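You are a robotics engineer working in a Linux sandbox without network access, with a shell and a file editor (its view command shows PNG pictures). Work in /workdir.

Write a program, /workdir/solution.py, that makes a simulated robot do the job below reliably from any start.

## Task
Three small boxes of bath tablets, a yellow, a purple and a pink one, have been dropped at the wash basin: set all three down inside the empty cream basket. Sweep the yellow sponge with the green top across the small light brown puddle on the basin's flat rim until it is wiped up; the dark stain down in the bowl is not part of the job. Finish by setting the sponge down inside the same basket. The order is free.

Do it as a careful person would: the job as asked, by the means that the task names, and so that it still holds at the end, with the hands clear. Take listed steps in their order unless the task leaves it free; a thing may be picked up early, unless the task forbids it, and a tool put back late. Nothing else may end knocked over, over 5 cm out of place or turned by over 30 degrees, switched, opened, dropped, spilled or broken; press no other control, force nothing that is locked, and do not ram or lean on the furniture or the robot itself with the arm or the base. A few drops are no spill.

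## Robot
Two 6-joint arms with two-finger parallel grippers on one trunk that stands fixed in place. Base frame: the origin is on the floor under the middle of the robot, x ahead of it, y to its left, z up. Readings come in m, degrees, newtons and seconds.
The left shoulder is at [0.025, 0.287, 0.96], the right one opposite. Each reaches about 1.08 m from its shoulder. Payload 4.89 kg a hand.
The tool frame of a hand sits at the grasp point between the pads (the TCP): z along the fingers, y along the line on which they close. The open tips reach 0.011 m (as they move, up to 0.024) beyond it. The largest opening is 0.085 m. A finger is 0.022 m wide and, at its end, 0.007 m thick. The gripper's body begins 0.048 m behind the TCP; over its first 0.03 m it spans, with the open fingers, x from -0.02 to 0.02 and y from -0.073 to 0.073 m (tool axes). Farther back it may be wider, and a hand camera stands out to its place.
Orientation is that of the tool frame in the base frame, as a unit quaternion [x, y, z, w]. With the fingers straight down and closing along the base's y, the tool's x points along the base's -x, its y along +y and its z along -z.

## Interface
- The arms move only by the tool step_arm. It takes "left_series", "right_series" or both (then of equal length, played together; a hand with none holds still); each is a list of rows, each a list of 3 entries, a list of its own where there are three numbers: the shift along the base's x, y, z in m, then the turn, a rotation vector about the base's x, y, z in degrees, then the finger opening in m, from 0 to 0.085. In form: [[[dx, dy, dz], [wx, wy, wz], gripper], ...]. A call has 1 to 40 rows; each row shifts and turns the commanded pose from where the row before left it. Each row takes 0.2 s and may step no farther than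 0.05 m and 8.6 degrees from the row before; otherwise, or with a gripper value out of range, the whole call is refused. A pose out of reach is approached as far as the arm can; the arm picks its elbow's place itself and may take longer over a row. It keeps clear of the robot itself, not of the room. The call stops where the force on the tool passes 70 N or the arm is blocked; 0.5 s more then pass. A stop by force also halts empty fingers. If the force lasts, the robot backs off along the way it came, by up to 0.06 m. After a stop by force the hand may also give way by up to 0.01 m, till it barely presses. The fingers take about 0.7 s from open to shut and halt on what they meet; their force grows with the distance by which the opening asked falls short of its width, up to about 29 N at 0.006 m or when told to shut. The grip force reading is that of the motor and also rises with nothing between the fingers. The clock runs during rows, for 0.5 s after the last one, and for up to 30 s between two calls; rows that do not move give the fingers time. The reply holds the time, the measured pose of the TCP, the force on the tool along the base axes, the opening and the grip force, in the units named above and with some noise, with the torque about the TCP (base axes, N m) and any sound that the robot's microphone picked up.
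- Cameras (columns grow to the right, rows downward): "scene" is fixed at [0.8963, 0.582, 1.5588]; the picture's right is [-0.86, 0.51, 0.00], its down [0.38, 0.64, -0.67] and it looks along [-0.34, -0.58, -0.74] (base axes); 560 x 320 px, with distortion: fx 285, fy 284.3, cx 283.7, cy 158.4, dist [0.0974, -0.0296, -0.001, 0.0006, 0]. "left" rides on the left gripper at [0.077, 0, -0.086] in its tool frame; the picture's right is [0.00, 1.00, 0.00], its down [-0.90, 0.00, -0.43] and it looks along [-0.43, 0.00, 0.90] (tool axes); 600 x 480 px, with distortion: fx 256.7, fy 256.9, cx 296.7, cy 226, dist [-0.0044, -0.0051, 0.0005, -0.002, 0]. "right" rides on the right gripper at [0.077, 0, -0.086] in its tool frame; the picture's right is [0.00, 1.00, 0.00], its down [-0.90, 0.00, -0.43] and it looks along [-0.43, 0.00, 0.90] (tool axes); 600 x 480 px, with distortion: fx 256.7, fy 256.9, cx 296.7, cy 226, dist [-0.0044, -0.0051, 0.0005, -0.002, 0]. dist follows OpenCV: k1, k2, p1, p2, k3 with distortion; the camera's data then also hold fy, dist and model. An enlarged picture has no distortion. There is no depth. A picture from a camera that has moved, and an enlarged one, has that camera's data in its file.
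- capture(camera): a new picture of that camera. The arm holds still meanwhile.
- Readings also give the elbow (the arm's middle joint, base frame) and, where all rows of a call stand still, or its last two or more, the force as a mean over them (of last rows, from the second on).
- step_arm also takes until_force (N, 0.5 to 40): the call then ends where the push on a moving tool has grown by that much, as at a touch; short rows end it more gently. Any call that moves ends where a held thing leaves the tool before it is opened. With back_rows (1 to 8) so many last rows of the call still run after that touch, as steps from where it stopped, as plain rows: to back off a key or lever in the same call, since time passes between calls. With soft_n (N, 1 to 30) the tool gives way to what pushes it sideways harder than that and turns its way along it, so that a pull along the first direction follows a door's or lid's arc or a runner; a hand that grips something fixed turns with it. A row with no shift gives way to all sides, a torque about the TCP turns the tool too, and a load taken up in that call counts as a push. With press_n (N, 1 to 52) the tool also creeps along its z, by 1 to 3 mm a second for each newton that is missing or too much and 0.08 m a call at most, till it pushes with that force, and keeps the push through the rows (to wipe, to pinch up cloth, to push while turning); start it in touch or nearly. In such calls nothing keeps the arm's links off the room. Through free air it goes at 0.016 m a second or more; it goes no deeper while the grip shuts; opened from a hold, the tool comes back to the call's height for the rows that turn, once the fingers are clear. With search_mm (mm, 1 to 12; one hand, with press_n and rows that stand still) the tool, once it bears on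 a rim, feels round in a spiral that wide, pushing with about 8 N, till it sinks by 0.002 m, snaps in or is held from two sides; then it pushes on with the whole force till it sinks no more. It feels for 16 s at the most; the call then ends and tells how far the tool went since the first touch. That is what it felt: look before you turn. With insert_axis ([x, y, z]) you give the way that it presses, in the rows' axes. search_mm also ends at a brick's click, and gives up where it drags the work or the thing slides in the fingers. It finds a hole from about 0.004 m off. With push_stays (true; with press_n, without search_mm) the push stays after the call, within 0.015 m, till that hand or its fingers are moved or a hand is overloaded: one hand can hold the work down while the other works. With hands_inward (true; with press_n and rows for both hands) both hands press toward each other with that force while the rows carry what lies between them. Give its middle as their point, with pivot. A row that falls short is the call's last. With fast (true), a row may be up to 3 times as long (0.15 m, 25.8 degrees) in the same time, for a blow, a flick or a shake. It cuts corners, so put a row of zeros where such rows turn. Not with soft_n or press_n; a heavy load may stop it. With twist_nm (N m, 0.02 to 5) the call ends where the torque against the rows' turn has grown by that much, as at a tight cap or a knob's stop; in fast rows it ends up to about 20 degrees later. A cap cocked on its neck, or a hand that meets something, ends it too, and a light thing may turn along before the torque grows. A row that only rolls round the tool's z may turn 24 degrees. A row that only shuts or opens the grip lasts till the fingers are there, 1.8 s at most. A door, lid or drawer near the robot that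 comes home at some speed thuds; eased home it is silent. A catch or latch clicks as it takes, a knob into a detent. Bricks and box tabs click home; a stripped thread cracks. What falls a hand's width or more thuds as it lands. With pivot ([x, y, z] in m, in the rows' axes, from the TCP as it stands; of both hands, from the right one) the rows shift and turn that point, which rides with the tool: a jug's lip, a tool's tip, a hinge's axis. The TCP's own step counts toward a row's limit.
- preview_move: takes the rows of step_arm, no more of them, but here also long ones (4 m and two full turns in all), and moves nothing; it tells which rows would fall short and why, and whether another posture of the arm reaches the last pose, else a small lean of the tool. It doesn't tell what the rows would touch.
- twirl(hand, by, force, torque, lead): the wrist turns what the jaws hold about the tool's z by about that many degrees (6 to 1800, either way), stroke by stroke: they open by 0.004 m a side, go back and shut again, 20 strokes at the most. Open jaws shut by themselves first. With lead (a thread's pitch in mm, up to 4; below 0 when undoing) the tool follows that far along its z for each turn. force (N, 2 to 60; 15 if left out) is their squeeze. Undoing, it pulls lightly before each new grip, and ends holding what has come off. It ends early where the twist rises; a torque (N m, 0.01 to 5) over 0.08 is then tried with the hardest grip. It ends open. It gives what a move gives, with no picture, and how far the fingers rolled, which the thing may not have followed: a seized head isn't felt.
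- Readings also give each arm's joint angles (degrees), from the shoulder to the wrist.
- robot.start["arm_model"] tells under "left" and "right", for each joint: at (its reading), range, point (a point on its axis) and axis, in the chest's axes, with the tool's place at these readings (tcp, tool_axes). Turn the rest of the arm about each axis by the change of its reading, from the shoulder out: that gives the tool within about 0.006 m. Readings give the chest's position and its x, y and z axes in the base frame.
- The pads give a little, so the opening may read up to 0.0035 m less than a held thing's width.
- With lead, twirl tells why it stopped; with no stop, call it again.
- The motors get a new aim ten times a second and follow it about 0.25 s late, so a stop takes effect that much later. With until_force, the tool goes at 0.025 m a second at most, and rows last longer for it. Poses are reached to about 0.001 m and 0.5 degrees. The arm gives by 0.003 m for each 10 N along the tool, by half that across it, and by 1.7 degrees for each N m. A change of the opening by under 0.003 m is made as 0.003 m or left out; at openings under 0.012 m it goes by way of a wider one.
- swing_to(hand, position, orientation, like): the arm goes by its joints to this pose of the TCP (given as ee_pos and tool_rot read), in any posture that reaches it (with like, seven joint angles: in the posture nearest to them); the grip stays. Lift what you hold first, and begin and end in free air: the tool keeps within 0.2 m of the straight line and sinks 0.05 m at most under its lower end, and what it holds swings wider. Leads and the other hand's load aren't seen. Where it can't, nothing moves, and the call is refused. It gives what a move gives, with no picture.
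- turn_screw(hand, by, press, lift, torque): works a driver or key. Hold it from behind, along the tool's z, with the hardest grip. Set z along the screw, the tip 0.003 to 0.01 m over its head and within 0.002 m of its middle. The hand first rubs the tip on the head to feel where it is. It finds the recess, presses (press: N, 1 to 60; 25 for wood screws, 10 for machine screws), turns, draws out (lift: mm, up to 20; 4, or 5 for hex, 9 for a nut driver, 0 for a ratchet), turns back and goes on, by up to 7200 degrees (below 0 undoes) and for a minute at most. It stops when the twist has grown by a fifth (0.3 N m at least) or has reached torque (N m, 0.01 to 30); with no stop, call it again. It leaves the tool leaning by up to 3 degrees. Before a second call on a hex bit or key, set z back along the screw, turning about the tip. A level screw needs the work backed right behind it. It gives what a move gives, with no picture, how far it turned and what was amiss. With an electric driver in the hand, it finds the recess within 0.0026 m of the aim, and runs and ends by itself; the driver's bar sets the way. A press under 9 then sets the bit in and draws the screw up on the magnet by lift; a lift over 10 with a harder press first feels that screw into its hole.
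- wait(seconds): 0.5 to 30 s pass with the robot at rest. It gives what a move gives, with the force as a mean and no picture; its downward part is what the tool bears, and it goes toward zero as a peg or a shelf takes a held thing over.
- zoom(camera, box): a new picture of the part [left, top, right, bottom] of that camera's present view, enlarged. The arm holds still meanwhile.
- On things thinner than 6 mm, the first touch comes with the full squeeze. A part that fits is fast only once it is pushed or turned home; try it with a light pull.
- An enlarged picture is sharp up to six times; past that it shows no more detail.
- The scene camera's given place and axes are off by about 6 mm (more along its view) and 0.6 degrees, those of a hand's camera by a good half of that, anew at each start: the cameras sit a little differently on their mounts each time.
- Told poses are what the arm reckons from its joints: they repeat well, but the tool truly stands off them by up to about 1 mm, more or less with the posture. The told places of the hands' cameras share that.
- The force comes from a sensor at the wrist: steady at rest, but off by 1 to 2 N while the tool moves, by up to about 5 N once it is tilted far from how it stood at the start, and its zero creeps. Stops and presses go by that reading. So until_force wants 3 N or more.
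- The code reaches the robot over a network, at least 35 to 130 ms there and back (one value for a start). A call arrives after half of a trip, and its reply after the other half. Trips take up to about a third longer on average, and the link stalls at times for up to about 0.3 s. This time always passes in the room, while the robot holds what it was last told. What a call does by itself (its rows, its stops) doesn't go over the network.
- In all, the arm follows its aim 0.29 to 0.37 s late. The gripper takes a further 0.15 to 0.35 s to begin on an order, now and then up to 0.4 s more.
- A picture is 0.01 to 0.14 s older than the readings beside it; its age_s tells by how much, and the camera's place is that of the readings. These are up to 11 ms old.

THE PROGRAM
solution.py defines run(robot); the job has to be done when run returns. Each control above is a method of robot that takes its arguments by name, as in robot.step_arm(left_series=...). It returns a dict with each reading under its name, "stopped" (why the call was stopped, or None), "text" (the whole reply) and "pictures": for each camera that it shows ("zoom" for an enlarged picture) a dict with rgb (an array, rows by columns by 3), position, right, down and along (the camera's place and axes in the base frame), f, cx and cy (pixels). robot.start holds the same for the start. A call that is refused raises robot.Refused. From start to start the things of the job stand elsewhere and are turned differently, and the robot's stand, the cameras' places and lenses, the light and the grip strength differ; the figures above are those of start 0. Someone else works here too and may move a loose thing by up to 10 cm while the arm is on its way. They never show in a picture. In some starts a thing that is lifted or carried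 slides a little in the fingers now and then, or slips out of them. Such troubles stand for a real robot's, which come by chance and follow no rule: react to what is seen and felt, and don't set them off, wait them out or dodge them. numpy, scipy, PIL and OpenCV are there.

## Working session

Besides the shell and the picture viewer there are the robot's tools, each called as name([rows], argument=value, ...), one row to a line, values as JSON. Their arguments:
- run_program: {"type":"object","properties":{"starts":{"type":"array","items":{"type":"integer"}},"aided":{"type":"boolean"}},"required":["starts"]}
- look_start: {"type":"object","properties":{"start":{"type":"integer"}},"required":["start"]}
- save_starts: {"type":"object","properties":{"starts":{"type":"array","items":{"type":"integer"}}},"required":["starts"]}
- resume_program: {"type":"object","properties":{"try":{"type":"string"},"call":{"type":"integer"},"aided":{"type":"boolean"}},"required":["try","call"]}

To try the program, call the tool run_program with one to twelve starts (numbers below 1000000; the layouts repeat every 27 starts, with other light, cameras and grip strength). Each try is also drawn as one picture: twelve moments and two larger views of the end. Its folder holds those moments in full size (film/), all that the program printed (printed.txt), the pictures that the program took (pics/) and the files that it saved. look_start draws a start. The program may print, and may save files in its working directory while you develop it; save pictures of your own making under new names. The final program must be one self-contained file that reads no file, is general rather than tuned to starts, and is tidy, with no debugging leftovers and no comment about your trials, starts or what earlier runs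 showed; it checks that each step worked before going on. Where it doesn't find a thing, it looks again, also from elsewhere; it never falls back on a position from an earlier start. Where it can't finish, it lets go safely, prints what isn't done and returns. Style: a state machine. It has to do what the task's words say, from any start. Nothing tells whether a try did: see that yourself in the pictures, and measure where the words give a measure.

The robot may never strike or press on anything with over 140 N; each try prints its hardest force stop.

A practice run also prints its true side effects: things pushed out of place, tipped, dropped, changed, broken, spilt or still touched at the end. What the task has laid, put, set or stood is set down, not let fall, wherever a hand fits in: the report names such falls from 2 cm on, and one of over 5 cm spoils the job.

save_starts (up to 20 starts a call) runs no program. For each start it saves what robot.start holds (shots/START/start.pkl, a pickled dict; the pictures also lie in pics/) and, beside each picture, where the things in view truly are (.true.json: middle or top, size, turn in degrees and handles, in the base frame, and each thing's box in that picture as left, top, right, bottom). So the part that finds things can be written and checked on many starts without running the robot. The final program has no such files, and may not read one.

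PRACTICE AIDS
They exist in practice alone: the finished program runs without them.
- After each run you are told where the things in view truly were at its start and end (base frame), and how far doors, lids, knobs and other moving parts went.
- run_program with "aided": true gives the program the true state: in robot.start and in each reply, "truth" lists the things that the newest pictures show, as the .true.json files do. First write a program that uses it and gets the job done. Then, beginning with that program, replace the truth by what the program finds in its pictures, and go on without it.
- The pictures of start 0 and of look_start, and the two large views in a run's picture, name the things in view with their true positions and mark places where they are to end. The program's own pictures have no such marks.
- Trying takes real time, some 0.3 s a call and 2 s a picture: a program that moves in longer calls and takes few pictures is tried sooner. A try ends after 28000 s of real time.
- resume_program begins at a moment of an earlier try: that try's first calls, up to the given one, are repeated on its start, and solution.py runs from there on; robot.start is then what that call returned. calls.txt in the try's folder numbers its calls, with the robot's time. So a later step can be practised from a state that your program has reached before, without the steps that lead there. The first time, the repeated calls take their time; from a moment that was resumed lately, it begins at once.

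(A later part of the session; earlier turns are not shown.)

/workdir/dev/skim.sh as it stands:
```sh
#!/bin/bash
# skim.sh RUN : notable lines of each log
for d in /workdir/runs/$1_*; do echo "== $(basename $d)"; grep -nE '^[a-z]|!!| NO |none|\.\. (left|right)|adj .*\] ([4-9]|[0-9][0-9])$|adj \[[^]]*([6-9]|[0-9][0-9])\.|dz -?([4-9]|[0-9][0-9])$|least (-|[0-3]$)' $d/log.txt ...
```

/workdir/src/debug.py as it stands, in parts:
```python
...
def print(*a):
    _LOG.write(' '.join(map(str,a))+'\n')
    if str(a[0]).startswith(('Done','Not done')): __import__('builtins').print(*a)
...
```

run_program(starts=[122,123,124,125,126,127,128,129], aided=true)

```text
start 122: the program ran to its end; ended at 353 s after 306 calls; force stops 0; side effects: none; picture: runs/018_start122/film.png
truly, at the start (base frame, m): yuzu bath tablet box middle [0.777, 0.088, 0.673], turned -33.0 degrees; soap basket top [0.775, 0.305, 0.793], turned -84.0 degrees; lavender bath tablet box middle [0.709, -0.101, 0.673], turned 139.0 degrees; blossom bath tablet box middle [0.83, -0.137, 0.673], turned -123.0 degrees; sponge middle [0.75, -0.42, 0.806]; hand towel middle [0.623, -0.521, 1.028], its own corners [[0.677, -0.491, 0.791], [0.555, -0.516, 0.771], [0.555, -0.525, 0.836], [0.686, -0.533, 0.842]], 5% lying open; toothbrush middle [0.851, -0.426, 0.885], turned 10.0 degrees; rinsing cup middle [0.795, -0.505, 0.833], turned -90.0 degrees; toothbrush middle [0.911, -0.355, 0.875], turned -90.0 degrees; toothbrush middle [0.913, -0.385, 0.875], turned -30.0 degrees; toothpaste tube middle [0.875, -0.468, 0.867], turned -100.0 degrees; white toothbrush stand middle [0.85, -0.422, 0.812], turned -80.0 degrees; toothbrush middle [0.942, -0.497, 0.885], turned -50.0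 degrees
truly, at the end (base frame, m): yuzu bath tablet box middle [0.827, 0.349, 0.824]; soap basket top [0.775, 0.305, 0.793], turned -84.0 degrees; lavender bath tablet box middle [0.831, 0.317, 0.824]; blossom bath tablet box middle [0.835, 0.28, 0.824]; sponge middle [0.713, -0.417, 0.806], turned -89.0 degrees; toothbrush middle [0.851, -0.426, 0.885], turned 10.0 degrees; rinsing cup middle [0.795, -0.505, 0.833], turned -90.0 degrees; white toothbrush stand middle [0.85, -0.422, 0.812], turned -80.0 degrees; hand towel middle [0.623, -0.521, 1.028], its own corners [[0.677, -0.491, 0.791], [0.555, -0.516, 0.771], [0.555, -0.525, 0.836], [0.686, -0.533, 0.842]], 5% lying open; toothpaste tube middle [0.875, -0.468, 0.867], turned -100.0 degrees; toothbrush middle [0.913, -0.385, 0.875], turned -30.0 degrees; toothbrush middle [0.911, -0.355, 0.875], turned -90.0 degrees; clear toothbrush stand middle [0.915, -0.368, 0.82], turned -90.0 degrees; toothbrush middle [0.942, -0.497, 0.885], turned -50.0 degrees; tall toothbrush stand middle [0.945, -0.495, 0.825], turned -90.0 degrees; basin tap middle [1.031, -0.325, 0.917], turned to -0.0 degrees (shut 0.0, open 28.0)
truly, parts that move: mirror light switch turns from -10 (shut) to 10 (open) degrees: -10 at the start, -10 to -10 on the way, -10 at the end; baby oil flip cap turns from 0 (shut) to 150 (open) degrees: -0 at the start, -0 to -0 on the way, -0 at the end; skin milk flip cap turns from 0 (shut) to 150 (open) degrees: -0 at the start, -0 to -0 on the way, -0 at the end; drain knob slides from 0 (shut) to 24 (open) mm: -0 at the start, -0 to -0 on the way, -0 at the end; pop-up plug slides from 0 (shut) to 12 (open) mm: 12 at the start, 12 to 12 on the way, 12 at the end; basin tap turns from 0 (shut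) to 28 (open) degrees: -0 at the start, -0 to -0 on the way, -0 at the end; right vanity door turns from 0 (shut) to 86 (open) degrees: 0 at the start, 0 to 0 on the way, 0 at the end; washer power button slides from 0 (shut) to 3 (open) mm: -0 at the start, -0 to -0 on the way, -0 at the end
Not done: clearing the hands (no free way for the right arm).
Not done: the sponge is not set down in the basket; the puddle is not wiped up.

start 123: the program ran to its end; ended at 368 s after 149 calls; force stops 0; side effects: none; picture: runs/018_start123/film.png
truly, at the start (base frame, m): yuzu bath tablet box middle [0.82, -0.022, 0.673], turned -164.0 degrees; soap basket top [0.775, 0.255, 0.793], turned -84.0 degrees; lavender bath tablet box middle [0.701, -0.1, 0.673], turned -63.0 degrees; blossom bath tablet box middle [0.804, -0.185, 0.673], turned -80.0 degrees; sponge middle [0.75, -0.47, 0.806]; hand towel middle [0.623, -0.57, 1.028], its own corners [[0.677, -0.541, 0.791], [0.555, -0.566, 0.771], [0.555, -0.575, 0.836], [0.686, -0.583, 0.842]], 5% lying open; soap basket middle [0.771, 0.255, 0.833], turned -84.0 degrees
truly, at the end (base frame, m): yuzu bath tablet box middle [0.833, 0.233, 0.824]; soap basket top [0.775, 0.255, 0.793], turned -84.0 degrees; lavender bath tablet box middle [0.83, 0.267, 0.824]; blossom bath tablet box middle [0.827, 0.305, 0.824]; sponge middle [0.726, 0.247, 0.81], turned 98.0 degrees; hand towel middle [0.623, -0.57, 1.028], its own corners [[0.677, -0.541, 0.791], [0.555, -0.566, 0.771], [0.555, -0.575, 0.836], [0.686, -0.583, 0.842]], 5% lying open; soap basket middle [0.771, 0.255, 0.833], turned -84.0 degrees; toothbrush middle [0.851, -0.475, 0.885], turned 10.0 degrees; rinsing cup middle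 [0.795, -0.555, 0.833], turned -90.0 degrees; tissue box middle [0.601, 0.582, 1.038], turned -76.0 degrees; mirror heater switch middle [1.003, 0.128, 1.179], turned to -10.0 degrees (shut -10.0, open 10.0); flat tray middle [0.601, 0.587, 1.043], turned -76.0 degrees; mirror light switch middle [1.003, 0.128, 1.214], turned to -10.0 degrees (shut -10.0, open 10.0); white toothbrush stand middle [0.85, -0.472, 0.812], turned -80.0 degrees; toothbrush middle [0.911, -0.405, 0.875], turned -90.0 degrees
truly, parts that move: mirror heater switch turns from -10 (shut) to 10 (open) degrees: -10 at the start, -10 to -10 on the way, -10 at the end; mirror light switch turns from -10 (shut) to 10 (open) degrees: -10 at the start, -10 to -10 on the way, -10 at the end; drain knob slides from 0 (shut) to 24 (open) mm: -0 at the start, -0 to -0 on the way, -0 at the end; pop-up plug slides from 0 (shut) to 12 (open) mm: 12 at the start, 12 to 12 on the way, 12 at the end; basin tap turns from 0 (shut) to 28 (open) degrees: -0 at the start, -0 to -0 on the way, -0 at the end; right vanity door turns from 0 (shut) to 86 (open) degrees: 0 at the start, 0 to 0 on the way, 0 at the end
Done: the rim is dry and all lies in the basket.

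start 124: the program ran to its end; ended at 312 s after 124 calls; force stops 0; side effects: none; picture: runs/018_start124/film.png
truly, at the start (base frame, m): yuzu bath tablet box middle [0.854, -0.019, 0.673], turned 150.0 degrees; soap basket top [0.775, 0.255, 0.793], turned -84.0 degrees; lavender bath tablet box middle [0.74, -0.138, 0.673], turned -116.0 degrees; blossom bath tablet box middle [0.854, -0.239, 0.673], turned -137.0 degrees; sponge middle [0.75, -0.47, 0.806]; hand towel middle [0.623, -0.57, 1.028], its own corners [[0.677, -0.541, 0.791], [0.555, -0.566, 0.771], [0.555, -0.575, 0.836], [0.686, -0.583, 0.842]], 5% lying open; toothbrush middle [0.851, -0.475, 0.885], turned 10.0 degrees; soap basket middle [0.771, 0.255, 0.833], turned -84.0 degrees; rinsing cup middle [0.795, -0.555, 0.833], turned -90.0 degrees; white toothbrush stand middle [0.85, -0.472, 0.812], turned -80.0 degrees; toothbrush middle [0.911, -0.405, 0.875], turned -90.0 degrees; toothbrush middle [0.913, -0.435, 0.875], turned -30.0 degrees; toothpaste tube middle [0.875, -0.518, 0.867], turned -100.0 degrees
truly, at the end (base frame, m): yuzu bath tablet box middle [0.828, 0.268, 0.824]; soap basket top [0.775, 0.255, 0.793], turned -84.0 degrees; lavender bath tablet box middle [0.825, 0.299, 0.824]; blossom bath tablet box middle [0.83, 0.233, 0.824]; sponge middle [0.724, 0.248, 0.81]; hand towel middle [0.623, -0.57, 1.028], its own corners [[0.677, -0.541, 0.791], [0.555, -0.566, 0.771], [0.555, -0.575, 0.836], [0.686, -0.583, 0.842]], 5% lying open; soap basket middle [0.771, 0.254, 0.833], turned -84.0 degrees; washer power button middle [0.424, 0.492, 0.98], slid to -0.0 (shut 0.0, open 0.003); toothbrush middle [0.851, -0.475, 0.885], turned 10.0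 degrees; rinsing cup middle [0.795, -0.555, 0.833], turned -90.0 degrees; tissue box middle [0.601, 0.582, 1.038], turned -76.0 degrees; mirror heater switch middle [1.003, 0.128, 1.179], turned to -10.0 degrees (shut -10.0, open 10.0); flat tray middle [0.601, 0.587, 1.043], turned -76.0 degrees; mirror light switch middle [1.003, 0.128, 1.214], turned to -10.0 degrees (shut -10.0, open 10.0); white toothbrush stand middle [0.85, -0.472, 0.812], turned -80.0 degrees; toothbrush middle [0.911, -0.405, 0.875], turned -90.0 degrees
truly, parts that move: mirror heater switch turns from -10 (shut) to 10 (open) degrees: -10 at the start, -10 to -10 on the way, -10 at the end; mirror light switch turns from -10 (shut) to 10 (open) degrees: -10 at the start, -10 to -10 on the way, -10 at the end; drain knob slides from 0 (shut) to 24 (open) mm: -0 at the start, -0 to -0 on the way, -0 at the end; pop-up plug slides from 0 (shut) to 12 (open) mm: 12 at the start, 12 to 12 on the way, 12 at the end; basin tap turns from 0 (shut) to 28 (open) degrees: -0 at the start, -0 to -0 on the way, -0 at the end; right vanity door turns from 0 (shut) to 86 (open) degrees: 0 at the start, 0 to 0 on the way, 0 at the end; washer power button slides from 0 (shut) to 3 (open) mm: -0 at the start, -0 to -0 on the way, -0 at the end
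Done: the rim is dry and all lies in the basket.

start 125: the program ran to its end; ended at 478 s after 189 calls; force stops 0; side effects: yuzu was dropped, not set down; picture: runs/018_start125/film.png
truly, at the start (base frame, m): yuzu bath tablet box middle [0.838, 0.046, 0.673], turned -28.0 degrees; soap basket top [0.775, 0.305, 0.793], turned -84.0 degrees; lavender bath tablet box middle [0.736, -0.111, 0.673], turned 135.0 degrees; blossom bath tablet box middle [0.862, -0.142, 0.673], turned -172.0 degrees; sponge middle [0.75, -0.42, 0.806]; hand towel middle [0.623, -0.521, 1.028], its own corners [[0.677, -0.491, 0.791], [0.555, -0.516, 0.771], [0.555, -0.525, 0.836], [0.686, -0.533, 0.842]], 5% lying open; toothbrush middle [0.851, -0.426, 0.885], turned 10.0 degrees; soap basket middle [0.771, 0.304, 0.833], turned -84.0 degrees; rinsing cup middle [0.795, -0.505, 0.833], turned -90.0 degrees; toothbrush middle [0.911, -0.355, 0.875], turned -90.0 degrees; toothbrush middle [0.913, -0.385, 0.875], turned -30.0 degrees; toothpaste tube middle [0.875, -0.468, 0.867], turned -100.0 degrees; washer power button middle [0.424, 0.542, 0.98], slid to -0.0 (shut 0.0, open 0.003); white toothbrush stand middle [0.85, -0.422, 0.812], turned -80.0 degrees
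truly, at the end (base frame, m): yuzu bath tablet box middle [0.827, 0.351, 0.824]; soap basket top [0.775, 0.305, 0.793], turned -84.0 degrees; lavender bath tablet box middle [0.829, 0.318, 0.824]; blossom bath tablet box middle [0.832, 0.28, 0.824]; sponge middle [0.724, 0.298, 0.81], turned 98.0 degrees; hand towel middle [0.623, -0.521, 1.028], its own corners [[0.677, -0.491, 0.791], [0.555, -0.516, 0.771], [0.555, -0.525, 0.836], [0.686, -0.533, 0.842]], 5% lying open; soap basket middle [0.771, 0.304, 0.833], turned -84.0 degrees; washer power button middle [0.424, 0.542, 0.98], slid to -0.0 (shut 0.0, open 0.003); toothbrush middle [0.851, -0.426, 0.885], turned 10.0 degrees; rinsing cup middle [0.795, -0.505, 0.833], turned -90.0 degrees; tissue box middle [0.601, 0.632, 1.038], turned -76.0 degrees; washer start button middle [0.424, 0.602, 0.98], slid to -0.0 (shut 0.0, open 0.003); flat tray middle [0.602, 0.637, 1.043], turned -76.0 degrees; white toothbrush stand middle [0.85, -0.422, 0.812], turned -80.0 degrees; toothbrush middle [0.911, -0.355, 0.875], turned -90.0 degrees
truly, parts that move: washer power button slides from 0 (shut) to 3 (open) mm: -0 at the start, -0 to -0 on the way, -0 at the end; baby oil flip cap turns from 0 (shut) to 150 (open) degrees: -0 at the start, -0 to -0 on the way, -0 at the end; skin milk flip cap turns from 0 (shut) to 150 (open) degrees: -0 at the start, -0 to -0 on the way, -0 at the end; pop-up plug slides from 0 (shut) to 12 (open) mm: 12 at the start, 12 to 12 on the way, 12 at the end; basin tap turns from 0 (shut) to 28 (open) degrees: -0 at the start, -0 to -0 on the way, -0 at the end; drain knob slides from 0 (shut) to 24 (open) mm: -0 at the start, -0 to -0 on the way, -0 at the end; right vanity door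 turns from 0 (shut) to 86 (open) degrees: 0 at the start, 0 to 0 on the way, 0 at the end; washer start button slides from 0 (shut) to 3 (open) mm: -0 at the start, -0 to -0 on the way, -0 at the end
Done: the rim is dry and all lies in the basket.

start 126: the program ran to its end; ended at 413 s after 172 calls; force stops 0; side effects: lav was dropped, not set down; picture: runs/018_start126/film.png
truly, at the start (base frame, m): yuzu bath tablet box middle [0.841, -0.004, 0.673], turned 75.0 degrees; soap basket top [0.775, 0.255, 0.793], turned -84.0 degrees; lavender bath tablet box middle [0.71, -0.151, 0.673], turned -171.0 degrees; blossom bath tablet box middle [0.79, -0.217, 0.673], turned 32.0 degrees; sponge middle [0.75, -0.47, 0.806]; hand towel middle [0.623, -0.57, 1.028], its own corners [[0.677, -0.541, 0.791], [0.555, -0.566, 0.771], [0.555, -0.575, 0.836], [0.686, -0.583, 0.842]], 5% lying open; soap basket middle [0.771, 0.255, 0.833], turned -84.0 degrees; mirror heater switch middle [1.003, 0.128, 1.179], turned to -10.0 degrees (shut -10.0, open 10.0); toothbrush middle [0.851, -0.475, 0.885], turned 10.0 degrees; mirror light switch middle [1.003, 0.128, 1.214], turned to -10.0 degrees (shut -10.0, open 10.0); washer power button middle [0.424, 0.492, 0.98], slid to -0.0 (shut 0.0, open 0.003); rinsing cup middle [0.795, -0.555, 0.833], turned -90.0 degrees; soap bar middle [0.968, 0.15, 0.802], turned -70.0 degrees
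truly, at the end (base frame, m): yuzu bath tablet box middle [0.825, 0.304, 0.824]; soap basket top [0.775, 0.255, 0.793], turned -84.0 degrees; lavender bath tablet box middle [0.835, 0.23, 0.805]; blossom bath tablet box middle [0.833, 0.276, 0.824]; sponge middle [0.724, 0.244, 0.81]; hand towel middle [0.623, -0.57, 1.028], its own corners [[0.677, -0.541, 0.791], [0.555, -0.566, 0.771], [0.555, -0.575, 0.836], [0.686, -0.583, 0.842]], 5% lying open; soap basket middle [0.771, 0.254, 0.833], turned -84.0 degrees; washer power button middle [0.424, 0.492, 0.98], slid to -0.0 (shut 0.0, open 0.003); toothbrush middle [0.851, -0.475, 0.885], turned 10.0 degrees; rinsing cup middle [0.795, -0.555, 0.833], turned -90.0 degrees; tissue box middle [0.601, 0.582, 1.038], turned -76.0 degrees; mirror heater switch middle [1.003, 0.128, 1.179], turned to -10.0 degrees (shut -10.0, open 10.0); washer start button middle [0.424, 0.552, 0.98], slid to -0.0 (shut 0.0, open 0.003); mirror light switch middle [1.003, 0.128, 1.214], turned to -10.0 degrees (shut -10.0, open 10.0); white toothbrush stand middle [0.85, -0.472, 0.812], turned -80.0 degrees; toothbrush middle [0.911, -0.405, 0.875], turned -90.0 degrees
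truly, parts that move: mirror heater switch turns from -10 (shut) to 10 (open) degrees: -10 at the start, -10 to -10 on the way, -10 at the end; mirror light switch turns from -10 (shut) to 10 (open) degrees: -10 at the start, -10 to -10 on the way, -10 at the end; washer power button slides from 0 (shut) to 3 (open) mm: -0 at the start, -0 to -0 on the way, -0 at the end; drain knob slides from 0 (shut) to 24 (open) mm: -0 at the start, -0 to -0 on the way, -0 at the end; pop-up plug slides from 0 (shut) to 12 (open) mm: 12 at the start, 12 to 12 on the way, 12 at the end; basin tap turns from 0 (shut) to 28 (open) degrees: -0 at the start, -0 to -0 on the way, -0 at the end; right vanity door turns from 0 (shut) to 86 (open) degrees: 0 at the start, 0 to 0 on the way, 0 at the end; washer start button slides from 0 (shut) to 3 (open) mm: -0 at the start, -0 to -0 on the way, -0 at the end
Not done: the purple box is not set down in the basket.

start 127: the program ran to its end; ended at 440 s after 189 calls; force stops 0; side effects: lav was dropped, not set down; picture: runs/018_start127/film.png
truly, at the start (base frame, m): yuzu bath tablet box middle [0.809, -0.067, 0.673], turned -171.0 degrees; soap basket top [0.775, 0.255, 0.793], turned -84.0 degrees; lavender bath tablet box middle [0.691, -0.112, 0.673], turned -70.0 degrees; blossom bath tablet box middle [0.863, -0.227, 0.673], turned -51.0 degrees; sponge middle [0.75, -0.47, 0.806]; hand towel middle [0.623, -0.571, 1.028], its own corners [[0.677, -0.541, 0.791], [0.555, -0.566, 0.771], [0.555, -0.575, 0.836], [0.686, -0.583, 0.842]], 5% lying open; toothbrush middle [0.851, -0.476, 0.885], turned 10.0 degrees; soap basket middle [0.771, 0.254, 0.833], turned -84.0 degrees; rinsing cup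 middle [0.795, -0.555, 0.833], turned -90.0 degrees; toothbrush middle [0.911, -0.405, 0.875], turned -90.0 degrees; toothbrush middle [0.913, -0.435, 0.875], turned -30.0 degrees; toothpaste tube middle [0.875, -0.518, 0.867], turned -100.0 degrees; white toothbrush stand middle [0.85, -0.472, 0.812], turned -80.0 degrees
truly, at the end (base frame, m): yuzu bath tablet box middle [0.83, 0.264, 0.824]; soap basket top [0.775, 0.255, 0.793], turned -84.0 degrees; lavender bath tablet box middle [0.827, 0.299, 0.824]; blossom bath tablet box middle [0.834, 0.229, 0.824]; sponge middle [0.723, 0.248, 0.81], turned 95.0 degrees; hand towel middle [0.623, -0.571, 1.028], its own corners [[0.677, -0.541, 0.791], [0.555, -0.566, 0.771], [0.555, -0.575, 0.836], [0.686, -0.583, 0.842]], 5% lying open; soap basket middle [0.771, 0.254, 0.833], turned -84.0 degrees; toothbrush middle [0.851, -0.476, 0.885], turned 10.0 degrees; rinsing cup middle [0.795, -0.555, 0.833], turned -90.0 degrees; mirror heater switch middle [1.003, 0.128, 1.179], turned to -10.0 degrees (shut -10.0, open 10.0); tissue box middle [0.601, 0.582, 1.038], turned -76.0 degrees; white toothbrush stand middle [0.85, -0.472, 0.812], turned -80.0 degrees; toothbrush middle [0.911, -0.405, 0.875], turned -90.0 degrees; flat tray middle [0.602, 0.587, 1.043], turned -76.0 degrees; toothbrush middle [0.913, -0.435, 0.875], turned -30.0 degrees
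truly, parts that move: mirror heater switch turns from -10 (shut) to 10 (open) degrees: -10 at the start, -10 to -10 on the way, -10 at the end; drain knob slides from 0 (shut) to 24 (open) mm: -0 at the start, -0 to -0 on the way, -0 at the end; pop-up plug slides from 0 (shut) to 12 (open) mm: 12 at the start, 12 to 12 on the way, 12 at the end; basin tap turns from 0 (shut) to 28 (open) degrees: -0 at the start, -0 to -0 on the way, -0 at the end; right vanity door turns from 0 (shut) to 86 (open) degrees: 0 at the start, 0 to 0 on the way, 0 at the end; left mirror door turns from 0 (shut) to 100 (open) degrees: 12.6 at the start, 12.6 to 12.6 on the way, 12.6 at the end
Done: the rim is dry and all lies in the basket.

start 128: the program ran to its end; ended at 393 s after 170 calls; force stops 0; side effects: none; picture: runs/018_start128/film.png
truly, at the start (base frame, m): yuzu bath tablet box middle [0.804, -0.078, 0.673], turned 55.0 degrees; soap basket top [0.775, 0.305, 0.793], turned -84.0 degrees; lavender bath tablet box middle [0.668, -0.101, 0.673], turned 122.0 degrees; blossom bath tablet box middle [0.872, -0.147, 0.673], turned -50.0 degrees; sponge middle [0.75, -0.42, 0.806]; hand towel middle [0.623, -0.521, 1.028], its own corners [[0.677, -0.491, 0.791], [0.555, -0.516, 0.771], [0.555, -0.525, 0.836], [0.686, -0.533, 0.842]], 5% lying open; toothbrush middle [0.851, -0.426, 0.885], turned 10.0 degrees; soap basket middle [0.771, 0.304, 0.833], turned -84.0 degrees; rinsing cup middle [0.795, -0.505, 0.833], turned -90.0 degrees; toothpaste tube middle [0.875, -0.468, 0.867], turned -100.0 degrees
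truly, at the end (base frame, m): yuzu bath tablet box middle [0.827, 0.351, 0.824]; soap basket top [0.775, 0.305, 0.793], turned -84.0 degrees; lavender bath tablet box middle [0.83, 0.319, 0.824]; blossom bath tablet box middle [0.834, 0.281, 0.824]; sponge middle [0.724, 0.302, 0.81], turned 95.0 degrees; hand towel middle [0.623, -0.521, 1.028], its own corners [[0.677, -0.491, 0.791], [0.555, -0.516, 0.771], [0.555, -0.525, 0.836], [0.686, -0.533, 0.842]], 5% lying open; soap basket middle [0.771, 0.304, 0.833], turned -84.0 degrees; washer power button middle [0.424, 0.542, 0.98], slid to -0.0 (shut 0.0, open 0.003); toothbrush middle [0.851, -0.426, 0.885], turned 10.0 degrees; rinsing cup middle [0.795, -0.505, 0.833], turned -90.0 degrees; tissue box middle [0.601, 0.632, 1.038], turned -76.0 degrees; mirror heater switch middle [1.003, 0.178, 1.179], turned to -10.0 degrees (shut -10.0, open 10.0); flat tray middle [0.602, 0.637, 1.043], turned -76.0 degrees; mirror light switch middle [1.003, 0.178, 1.214], turned to -10.0 degrees (shut -10.0, open 10.0); white toothbrush stand middle [0.85, -0.422, 0.812], turned -80.0 degrees; toothbrush middle [0.911, -0.355, 0.875], turned -90.0 degrees
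truly, parts that move: mirror heater switch turns from -10 (shut) to 10 (open) degrees: -10 at the start, -10 to -10 on the way, -10 at the end; mirror light switch turns from -10 (shut) to 10 (open) degrees: -10 at the start, -10 to -10 on the way, -10 at the end; drain knob slides from 0 (shut) to 24 (open) mm: -0 at the start, -0 to -0 on the way, -0 at the end; pop-up plug slides from 0 (shut) to 12 (open) mm: 12 at the start, 12 to 12 on the way, 12 at the end; basin tap turns from 0 (shut) to 28 (open) degrees: -0 at the start, -0 to -0 on the way, -0 at the end; right vanity door turns from 0 (shut) to 86 (open) degrees: 0 at the start, 0 to 0 on the way, 0 at the end; washer power button slides from 0 (shut) to 3 (open) mm: -0 at the start, -0 to -0 on the way, -0 at the end
Done: the rim is dry and all lies in the basket.

start 129: the program ran to its end; ended at 561 s after 209 calls; force stops 0; side effects: lav was dropped, not set down; picture: runs/018_start129/film.png
truly, at the start (base frame, m): yuzu bath tablet box middle [0.828, -0.004, 0.673], turned -9.0 degrees; soap basket top [0.775, 0.305, 0.793], turned -84.0 degrees; lavender bath tablet box middle [0.689, -0.098, 0.673], turned -96.0 degrees; blossom bath tablet box middle [0.812, -0.158, 0.673], turned -120.0 degrees; sponge middle [0.75, -0.42, 0.806]; hand towel middle [0.623, -0.52, 1.028], its own corners [[0.677, -0.491, 0.791], [0.555, -0.516, 0.771], [0.555, -0.525, 0.836], [0.686, -0.533, 0.842]], 5% lying open
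truly, at the end (base frame, m): yuzu bath tablet box middle [0.698, 0.055, 0.654]; soap basket top [0.773, 0.321, 0.793], turned -78.0 degrees; lavender bath tablet box middle [0.856, 0.356, 0.805]; blossom bath tablet box middle [0.819, 0.299, 0.824]; sponge middle [0.725, 0.304, 0.81], turned 102.0 degrees; hand towel middle [0.623, -0.52, 1.028], its own corners [[0.677, -0.491, 0.791], [0.555, -0.516, 0.771], [0.555, -0.525, 0.836], [0.686, -0.533, 0.842]], 5% lying open; soap basket middle [0.769, 0.321, 0.833], turned -78.0 degrees; washer power button middle [0.424, 0.542, 0.98], slid to -0.0 (shut 0.0, open 0.003); toothbrush middle [0.851, -0.425, 0.885], turned 10.0 degrees; rinsing cup middle [0.795, -0.505, 0.833], turned -90.0 degrees; tissue box middle [0.601, 0.632, 1.038], turned -76.0 degrees; washer start button middle [0.424, 0.602, 0.98], slid to -0.0 (shut 0.0, open 0.003); flat tray middle [0.601, 0.637, 1.043], turned -76.0 degrees; white toothbrush stand middle [0.85, -0.422, 0.812], turned -80.0 degrees; toothbrush middle [0.911, -0.355, 0.875], turned -90.0 degrees
truly, parts that move: washer power button slides from 0 (shut) to 3 (open) mm: -0 at the start, -0 to -0 on the way, -0 at the end; pop-up plug slides from 0 (shut) to 12 (open) mm: 12 at the start, 12 to 12 on the way, 12 at the end; drain knob slides from 0 (shut) to 24 (open) mm: -0 at the start, -0 to -0 on the way, -0 at the end; basin tap turns from 0 (shut) to 28 (open) degrees: -0 at the start, -0 to -0 on the way, -0 at the end; left vanity door turns from 0 (shut) to 100 (open) degrees: 0 at the start, 0 to 0 on the way, 0 at the end; small vanity drawer slides from 0 (shut) to 336 (open) mm: 0 at the start, 0 to 0 on the way, 0 at the end; right vanity door turns from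 0 (shut) to 86 (open) degrees: 0 at the start, 0 to 0 on the way, 0 at the end; left mirror door turns from 0 (shut) to 100 (open) degrees: 12.6 at the start, 12.6 to 12.6 on the way, 12.6 at the end
Not done: the yellow box is not set down in the basket; the purple box is not set down in the basket.
```

```bash
cd /workdir && sed -i "s/|adj .\*\\\\\] (\[4-9\]|\[0-9\]\[0-9\])\$|adj \\\\\[\[^]\]\*(\[6-9\]|\[0-9\]\[0-9\])\\\\.|dz -?(\[4-9\]|\[0-9\]\[0-9\])\\$/XX/" dev/skim.sh; cat > dev/skim.py <<'E'
import sys,glob,re
for d in sorted(glob.glob(f'/workdir/runs/{int(sys.argv[1]):03d}_*')):
    if len(sys.argv)>2 and not any(d.endswith('start'+a) for a in sys.argv[2:]): continue
    print('==',d.split('/')[-1]); last=None; rep=0
    for n,l in enumerate(open(d+'/log.txt')):
        l=l.rstrip(); k=False
        if re.match(r'[a-z]',l) or '!!' in l or re.search(r'\.\. (left|right)',l) or ' NO ' in l or re.search(r'tipped -?9',l): k=True
        m=re.search(r'err \[([^\]]*)\]',l)
        if m and ('thing' in l or 'held' in l) and max(abs(float(x)) for x in m.group(1).split())>7 and not('thing sponge' in l and ' 0.806]' in l): k=True
        m=re.search(r'adj \[([^\]]*)\] (\d+)',l)
        if m and (max(abs(float(x)) for x in m.group(1).split())>(14 if 'sponge' in l else 5) or int(m.group(2))>(8 if 'sponge' in l else 4)): k=True
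        m=re.search(r'dz (-?\d+)',l)
        if m and not -10<int(m.group(1))<4: k=True
        m=re.search(r'least (-?\d+)',l)
        if m and int(m.group(1))<3: k=True
        if 'SET_DOWN' in l: st=True
        m=re.search(r'thing \w+ box .* thin-elev (\d+)',l)
        if m and int(m.group(1))>10 and last!=('flat',): k=True; l='~'+l
        if k:
            key=('flat',) if l[0]=='~' else l
            if key==last: continue
            last=key; print(f'{n+1}:{l[:210]}')
E
python dev/skim.py 18 | cut -c1-200 | awk '{c[$0]++} {print}' | head -150
```

```text
== 018_start122
68:   !! TEST DROP sponge [0.711, -0.4094, 0.87]
69:wipe, sponge: the right arm was stopped: test drop
71:   #24 held sponge 0.86 [ 0.712 -0.422  0.869] thin-elev 26 err [-1 -5 63] true tilt 0 g 0.1 w 0.0424 adj [-16.  -0.  24.] 63
73:   route right [0, 3, 8, 9] least -94
74:carry, sponge: no free way for the right arm
76:   #25 held sponge 0.93 [ 0.712 -0.423  0.868] thin-elev 26 err [-1 -6 62] true tilt 0 g 0.1 w 0.0424 adj [ 0. -0.  1.] 1
78:   route right [0, 3, 8, 9] least -94
79:carry, sponge: no free way for the right arm
81:   #26 held sponge 0.94 [ 0.712 -0.424  0.868] thin-elev 26 err [-1 -7 62] true tilt 0 g 0.1 w 0.0424 adj [0. 0. 0.] 0
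83:   route right [0, 3, 8, 9] least -94
84:carry, sponge: no free way for the right arm
86:   #27 held sponge 0.94 [ 0.712 -0.424  0.868] thin-elev 26 err [-1 -7 62] true tilt 0 g 0.1 w 0.0424 adj [ 0. -0.  0.] 0
88:   route right [0, 3, 8, 9] least -93
89:carry, sponge: no free way for the right arm
91:   #28 held sponge 0.94 [ 0.712 -0.424  0.868] thin-elev 26 err [-1 -7 62] true tilt 0 g 0.1 w 0.0424 adj [ 0. -0. -0.] 0
93:   route right [0, 3, 8, 9] least -93
94:carry, sponge: no free way for the right arm
96:   #29 held sponge 0.94 [ 0.712 -0.424  0.868] thin-elev 26 err [-1 -7 62] true tilt 0 g 0.1 w 0.0424 adj [-0. -0.  0.] 0
98:   route right [0, 3, 8, 9] least -93
99:carry, sponge: no free way for the right arm
101:   #30 held sponge 0.94 [ 0.712 -0.424  0.868] thin-elev 26 err [-1 -7 62] true tilt 0 g 0.1 w 0.0424 adj [-0. -0.  0.] 0
102:   route right [0, 3, 8, 9] least -93
103:recover, sponge: no free way for the right arm
105:   #31 held sponge 0.94 [ 0.712 -0.424  0.868] thin-elev 26 err [-1 -7 62] true tilt 0 g 0.1 w 0.0424 adj [-0. -0.  0.] 0
106:   route right [0, 3, 8, 9] least -93
107:recover, sponge: no free way for the right arm
109:   #32 held sponge 0.94 [ 0.712 -0.424  0.868] thin-elev 26 err [-1 -7 62] true tilt 0 g 0.1 w 0.0424 adj [-0. -0. -0.] 0
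110:   route right [0, 3, 8, 9] least -93
111:recover, sponge: no free way for the right arm
113:   #33 held sponge 0.94 [ 0.712 -0.424  0.868] thin-elev 26 err [-1 -7 62] true tilt 0 g 0.1 w 0.0424 adj [-0. -0.  0.] 0
114:   route right [0, 3, 8, 9] least -93
115:recover, sponge: no free way for the right arm
117:   #34 held sponge 0.94 [ 0.712 -0.424  0.868] thin-elev 26 err [-1 -7 62] true tilt 0 g 0.1 w 0.0424 adj [-0. -0.  0.] 0
118:   route right [0, 3, 8, 9] least -93
119:recover, sponge: no free way for the right arm
121:   #35 held sponge 0.94 [ 0.712 -0.424  0.868] thin-elev 26 err [-1 -7 62] true tilt 0 g 0.1 w 0.0424 adj [ 0. -0. -0.] 0
122:   route right [0, 3, 8, 9] least -93
123:recover, sponge: no free way for the right arm
125:   #36 held sponge 0.94 [ 0.712 -0.424  0.868] thin-elev 26 err [-1 -7 62] true tilt 0 g 0.1 w 0.0424 adj [-0. -0.  0.] 0
126:   route right [0, 3, 8, 9] least -93
127:recover, sponge: no free way for the right arm
129:   #37 held sponge 0.94 [ 0.712 -0.424  0.868] thin-elev 26 err [-1 -7 62] true tilt 0 g 0.1 w 0.0424 adj [-0. -0.  0.] 0
130:   route right [0, 3, 8, 9] least -93
131:recover, sponge: no free way for the right arm
133:   #38 held sponge 0.94 [ 0.712 -0.424  0.868] thin-elev 26 err [-1 -7 62] true tilt 0 g 0.1 w 0.0424 adj [-0. -0.  0.] 0
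134:   route right [0, 3, 8, 9] least -93
135:recover, sponge: no free way for the right arm
137:   #39 held sponge 0.94 [ 0.712 -0.424  0.868] thin-elev 26 err [-1 -7 62] true tilt 0 g 0.1 w 0.0424 adj [-0. -0. -0.] 0
138:   route right [0, 3, 8, 9] least -93
139:recover, sponge: no free way for the right arm
141:   #40 held sponge 0.94 [ 0.712 -0.424  0.868] thin-elev 26 err [-1 -7 62] true tilt 0 g 0.1 w 0.0424 adj [-0. -0. -0.] 0
142:   route right [0, 3, 8, 9] least -93
143:recover, sponge: no free way for the right arm
145:   #41 held sponge 0.94 [ 0.712 -0.424  0.868] thin-elev 26 err [-1 -7 62] true tilt 0 g 0.1 w 0.0424 adj [-0. -0.  0.] 0
146:   route right [0, 3, 8, 9] least -93
147:recover, sponge: no free way for the right arm
149:   #42 held sponge 0.94 [ 0.712 -0.424  0.868] thin-elev 26 err [-1 -7 62] true tilt 0 g 0.1 w 0.0424 adj [-0. -0.  0.] 0
150:   route right [0, 3, 8, 9] least -93
151:recover, sponge: no free way for the right arm
153:   #43 held sponge 0.94 [ 0.712 -0.424  0.868] thin-elev 26 err [-1 -7 62] true tilt 0 g 0.1 w 0.0424 adj [-0. -0.  0.] 0
154:   route right [0, 3, 8, 9] least -93
155:recover, sponge: no free way for the right arm
157:   #44 held sponge 0.94 [ 0.712 -0.424  0.868] thin-elev 26 err [-1 -7 62] true tilt 0 g 0.1 w 0.0424 adj [-0. -0.  0.] 0
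158:   route right [0, 3, 8, 9] least -93
159:recover, sponge: no free way for the right arm
161:   #45 held sponge 0.94 [ 0.712 -0.424  0.868] thin-elev 26 err [-1 -7 62] true tilt 0 g 0.1 w 0.0424 adj [-0. -0.  0.] 0
162:   route right [0, 3, 8, 9] least -93
163:recover, sponge: no free way for the right arm
165:   #46 held sponge 0.94 [ 0.712 -0.424  0.868] thin-elev 26 err [-1 -7 62] true tilt 0 g 0.1 w 0.0424 adj [-0. -0.  0.] 0
166:   route right [0, 3, 8, 9] least -93
167:recover, sponge: no free way for the right arm
169:   #47 held sponge 0.94 [ 0.712 -0.424  0.868] thin-elev 26 err [-1 -7 62] true tilt 0 g 0.1 w 0.0424 adj [-0. -0.  0.] 0
170:   route right [0, 3, 8, 9] least -93
171:recover, sponge: no free way for the right arm
173:   #48 held sponge 0.94 [ 0.712 -0.424  0.868] thin-elev 26 err [-1 -7 62] true tilt 0 g 0.1 w 0.0424 adj [-0. -0. -0.] 0
174:   route right [0, 3, 8, 9] least -93
175:recover, sponge: no free way for the right arm
177:   #49 held sponge 0.94 [ 0.712 -0.424  0.868] thin-elev 26 err [-1 -7 62] true tilt 0 g 0.1 w 0.0424 adj [-0. -0.  0.] 0
178:   route right [0, 3, 8, 9] least -93
179:recover, sponge: no free way for the right arm
181:   #50 held sponge 0.94 [ 0.712 -0.424  0.868] thin-elev 26 err [-1 -7 62] true tilt 0 g 0.1 w 0.0424 adj [-0. -0.  0.] 0
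182:   route right [0, 3, 8, 9] least -93
183:recover, sponge: no free way for the right arm
185:   #51 held sponge 0.94 [ 0.712 -0.424  0.868] thin-elev 26 err [-1 -7 62] true tilt 0 g 0.1 w 0.0424 adj [-0. -0.  0.] 0
186:   route right [0, 3, 8, 9] least -93
187:recover, sponge: no free way for the right arm
189:   #52 held sponge 0.94 [ 0.712 -0.424  0.868] thin-elev 26 err [-1 -7 62] true tilt 0 g 0.1 w 0.0424 adj [-0. -0.  0.] 0
190:   route right [0, 3, 8, 9] least -93
191:recover, sponge: no free way for the right arm
193:   #53 held sponge 0.94 [ 0.712 -0.424  0.868] thin-elev 26 err [-1 -7 62] true tilt 0 g 0.1 w 0.0424 adj [-0. -0. -0.] 0
194:   route right [0, 3, 8, 9] least -93
195:recover, sponge: no free way for the right arm
197:   #54 held sponge 0.94 [ 0.712 -0.424  0.868] thin-elev 26 err [-1 -7 62] true tilt 0 g 0.1 w 0.0424 adj [-0. -0.  0.] 0
198:   route right [0, 3, 8, 9] least -93
199:recover, sponge: no free way for the right arm
201:   #55 held sponge 0.94 [ 0.712 -0.424  0.868] thin-elev 26 err [-1 -7 62] true tilt 0 g 0.1 w 0.0424 adj [-0. -0. -0.] 0
202:   route right [0, 3, 8, 9] least -93
203:recover, sponge: no free way for the right arm
205:   #56 held sponge 0.94 [ 0.712 -0.424  0.868] thin-elev 26 err [-1 -7 62] true tilt 0 g 0.1 w 0.0424 adj [-0. -0.  0.] 0
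206:   route right [0, 3, 8, 9] least -93
207:recover, sponge: no free way for the right arm
209:   #57 held sponge 0.94 [ 0.712 -0.424  0.868] thin-elev 26 err [-1 -7 62] true tilt 0 g 0.1 w 0.0424 adj [-0. -0.  0.] 0
210:   route right [0, 3, 8, 9] least -93
211:recover, sponge: no free way for the right arm
213:   #58 held sponge 0.94 [ 0.712 -0.424  0.868] thin-elev 26 err [-1 -7 62] true tilt 0 g 0.1 w 0.0424 adj [-0. -0.  0.] 0
214:   route right [0, 3, 8, 9] least -93
215:recover, sponge: no free way for the right arm
217:   #59 held sponge 0.94 [ 0.712 -0.424  0.868] thin-elev 26 err [-1 -7 62] true tilt 0 g 0.1 w 0.0424 adj [-0. -0.  0.] 0
218:   route right [0, 3, 8, 9] least -93
219:recover, sponge: no free way for the right arm
221:   #60 held sponge 0.94 [ 0.712 -0.424  0.868] thin-elev 26 err [-1 -7 62] true tilt 0 g 0.1 w 0.0424 adj [-0. -0.  0.] 0
222:   route right [0, 3, 8, 9] least -93
223:recover, sponge: no free way for the right arm
225:   #61 held sponge 0.94 [ 0.712 -0.424  0.868] thin-elev 26 err [-1 -7 62] true tilt 0 g 0.1 w 0.0424 adj [-0. -0.  0.] 0
226:   route right [0, 3, 8, 9] least -93
227:recover, sponge: no free way for the right arm
229:   #62 held sponge 0.94 [ 0.712 -0.424  0.868] thin-elev 26 err [-1 -7 62] true tilt 0 g 0.1 w 0.0424 adj [-0. -0.  0.] 0
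230:   route right [0, 3, 8, 9] least -93
231:recover, sponge: no free way for the right arm
233:   #63 held sponge 0.94 [ 0.712 -0.424  0.868] thin-elev 26 err [-1 -7 62] true tilt 0 g 0.1 w 0.0424 adj [-0. -0.  0.] 0
234:   route right [0, 3, 8, 9] least -93
235:recover, sponge: no free way for the right arm
237:   #64 held sponge 0.94 [ 0.712 -0.424  0.868] thin-elev 26 err [-1 -7 62] true tilt 0 g 0.1 w 0.0424 adj [-0. -0.  0.] 0
238:   route right [0, 3, 8, 9] least -93
239:recover, sponge: no free way for the right arm
241:   #65 held sponge 0.94 [ 0.712 -0.424  0.868] thin-elev 26 err [-1 -7 62] true tilt 0 g 0.1 w 0.0424 adj [-0. -0. -0.] 0
242:   route right [0, 3, 8, 9] least -93
243:recover, sponge: no free way for the right arm
245:   #66 held sponge 0.94 [ 0.712 -0.424  0.868] thin-elev 26 err [-1 -7 62] true tilt 0 g 0.1 w 0.0424 adj [-0. -0.  0.] 0
246:   route right [0, 3, 8, 9] least -93
247:recover, sponge: no free way for the right arm
249:   #67 held sponge 0.94 [ 0.712 -0.424  0.868] thin-elev 26 err [-1 -7 62] true tilt 0 g 0.1 w 0.0424 adj [-0. -0.  0.] 0
250:   route right [0, 3, 8, 9] least -93
251:recover, sponge: no free way for the right arm
253:   #68 held sponge 0.94 [ 0.712 -0.424  0.868] thin-elev 26 err [-1 -7 62] true tilt 0 g 0.1 w 0.0424 adj [-0. -0. -0.] 0
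254:   route right [0, 3, 8, 9] least -93
255:recover, sponge: no free way for the right arm
257:   #69 held sponge 0.94 [ 0.712 -0.424  0.868] thin-elev 26 err [-1 -7 62] true tilt 0 g 0.1 w 0.0424 adj [ 0. -0. -0.] 0
258:   route right [0, 3, 8, 9] least -93
259:recover, sponge: no free way for the right arm
261:   #70 held sponge 0.94 [ 0.712 -0.424  0.868] thin-elev 26 err [-1 -7 62] true tilt 0 g 0.1 w 0.0424 adj [-0. -0. -0.] 0
262:   route right [0, 3, 8, 9] least -93
263:recover, sponge: no free way for the right arm
265:   #71 held sponge 0.94 [ 0.712 -0.424  0.868] thin-elev 26 err [-1 -7 62] true tilt 0 g 0.1 w 0.0424 adj [-0. -0. -0.] 0
266:   route right [0, 3, 8, 9] least -93
267:recover, sponge: no free way for the right arm
269:   #72 held sponge 0.94 [ 0.712 -0.424  0.868] thin-elev 26 err [-1 -7 62] true tilt 0 g 0.1 w 0.0424 adj [-0. -0.  0.] 0
270:   route right [0, 3, 8, 9] least -93
271:recover, sponge: no free way for the right armTraceback (most recent call last):
  File "/workdir/dev/skim.py", line 22, in <module>
    last=key; print(f'{n+1}:{l[:210]}')
              ~~~~~^^^^^^^^^^^^^^^^^^^^
BrokenPipeError: [Errno 32] Broken pipe
```

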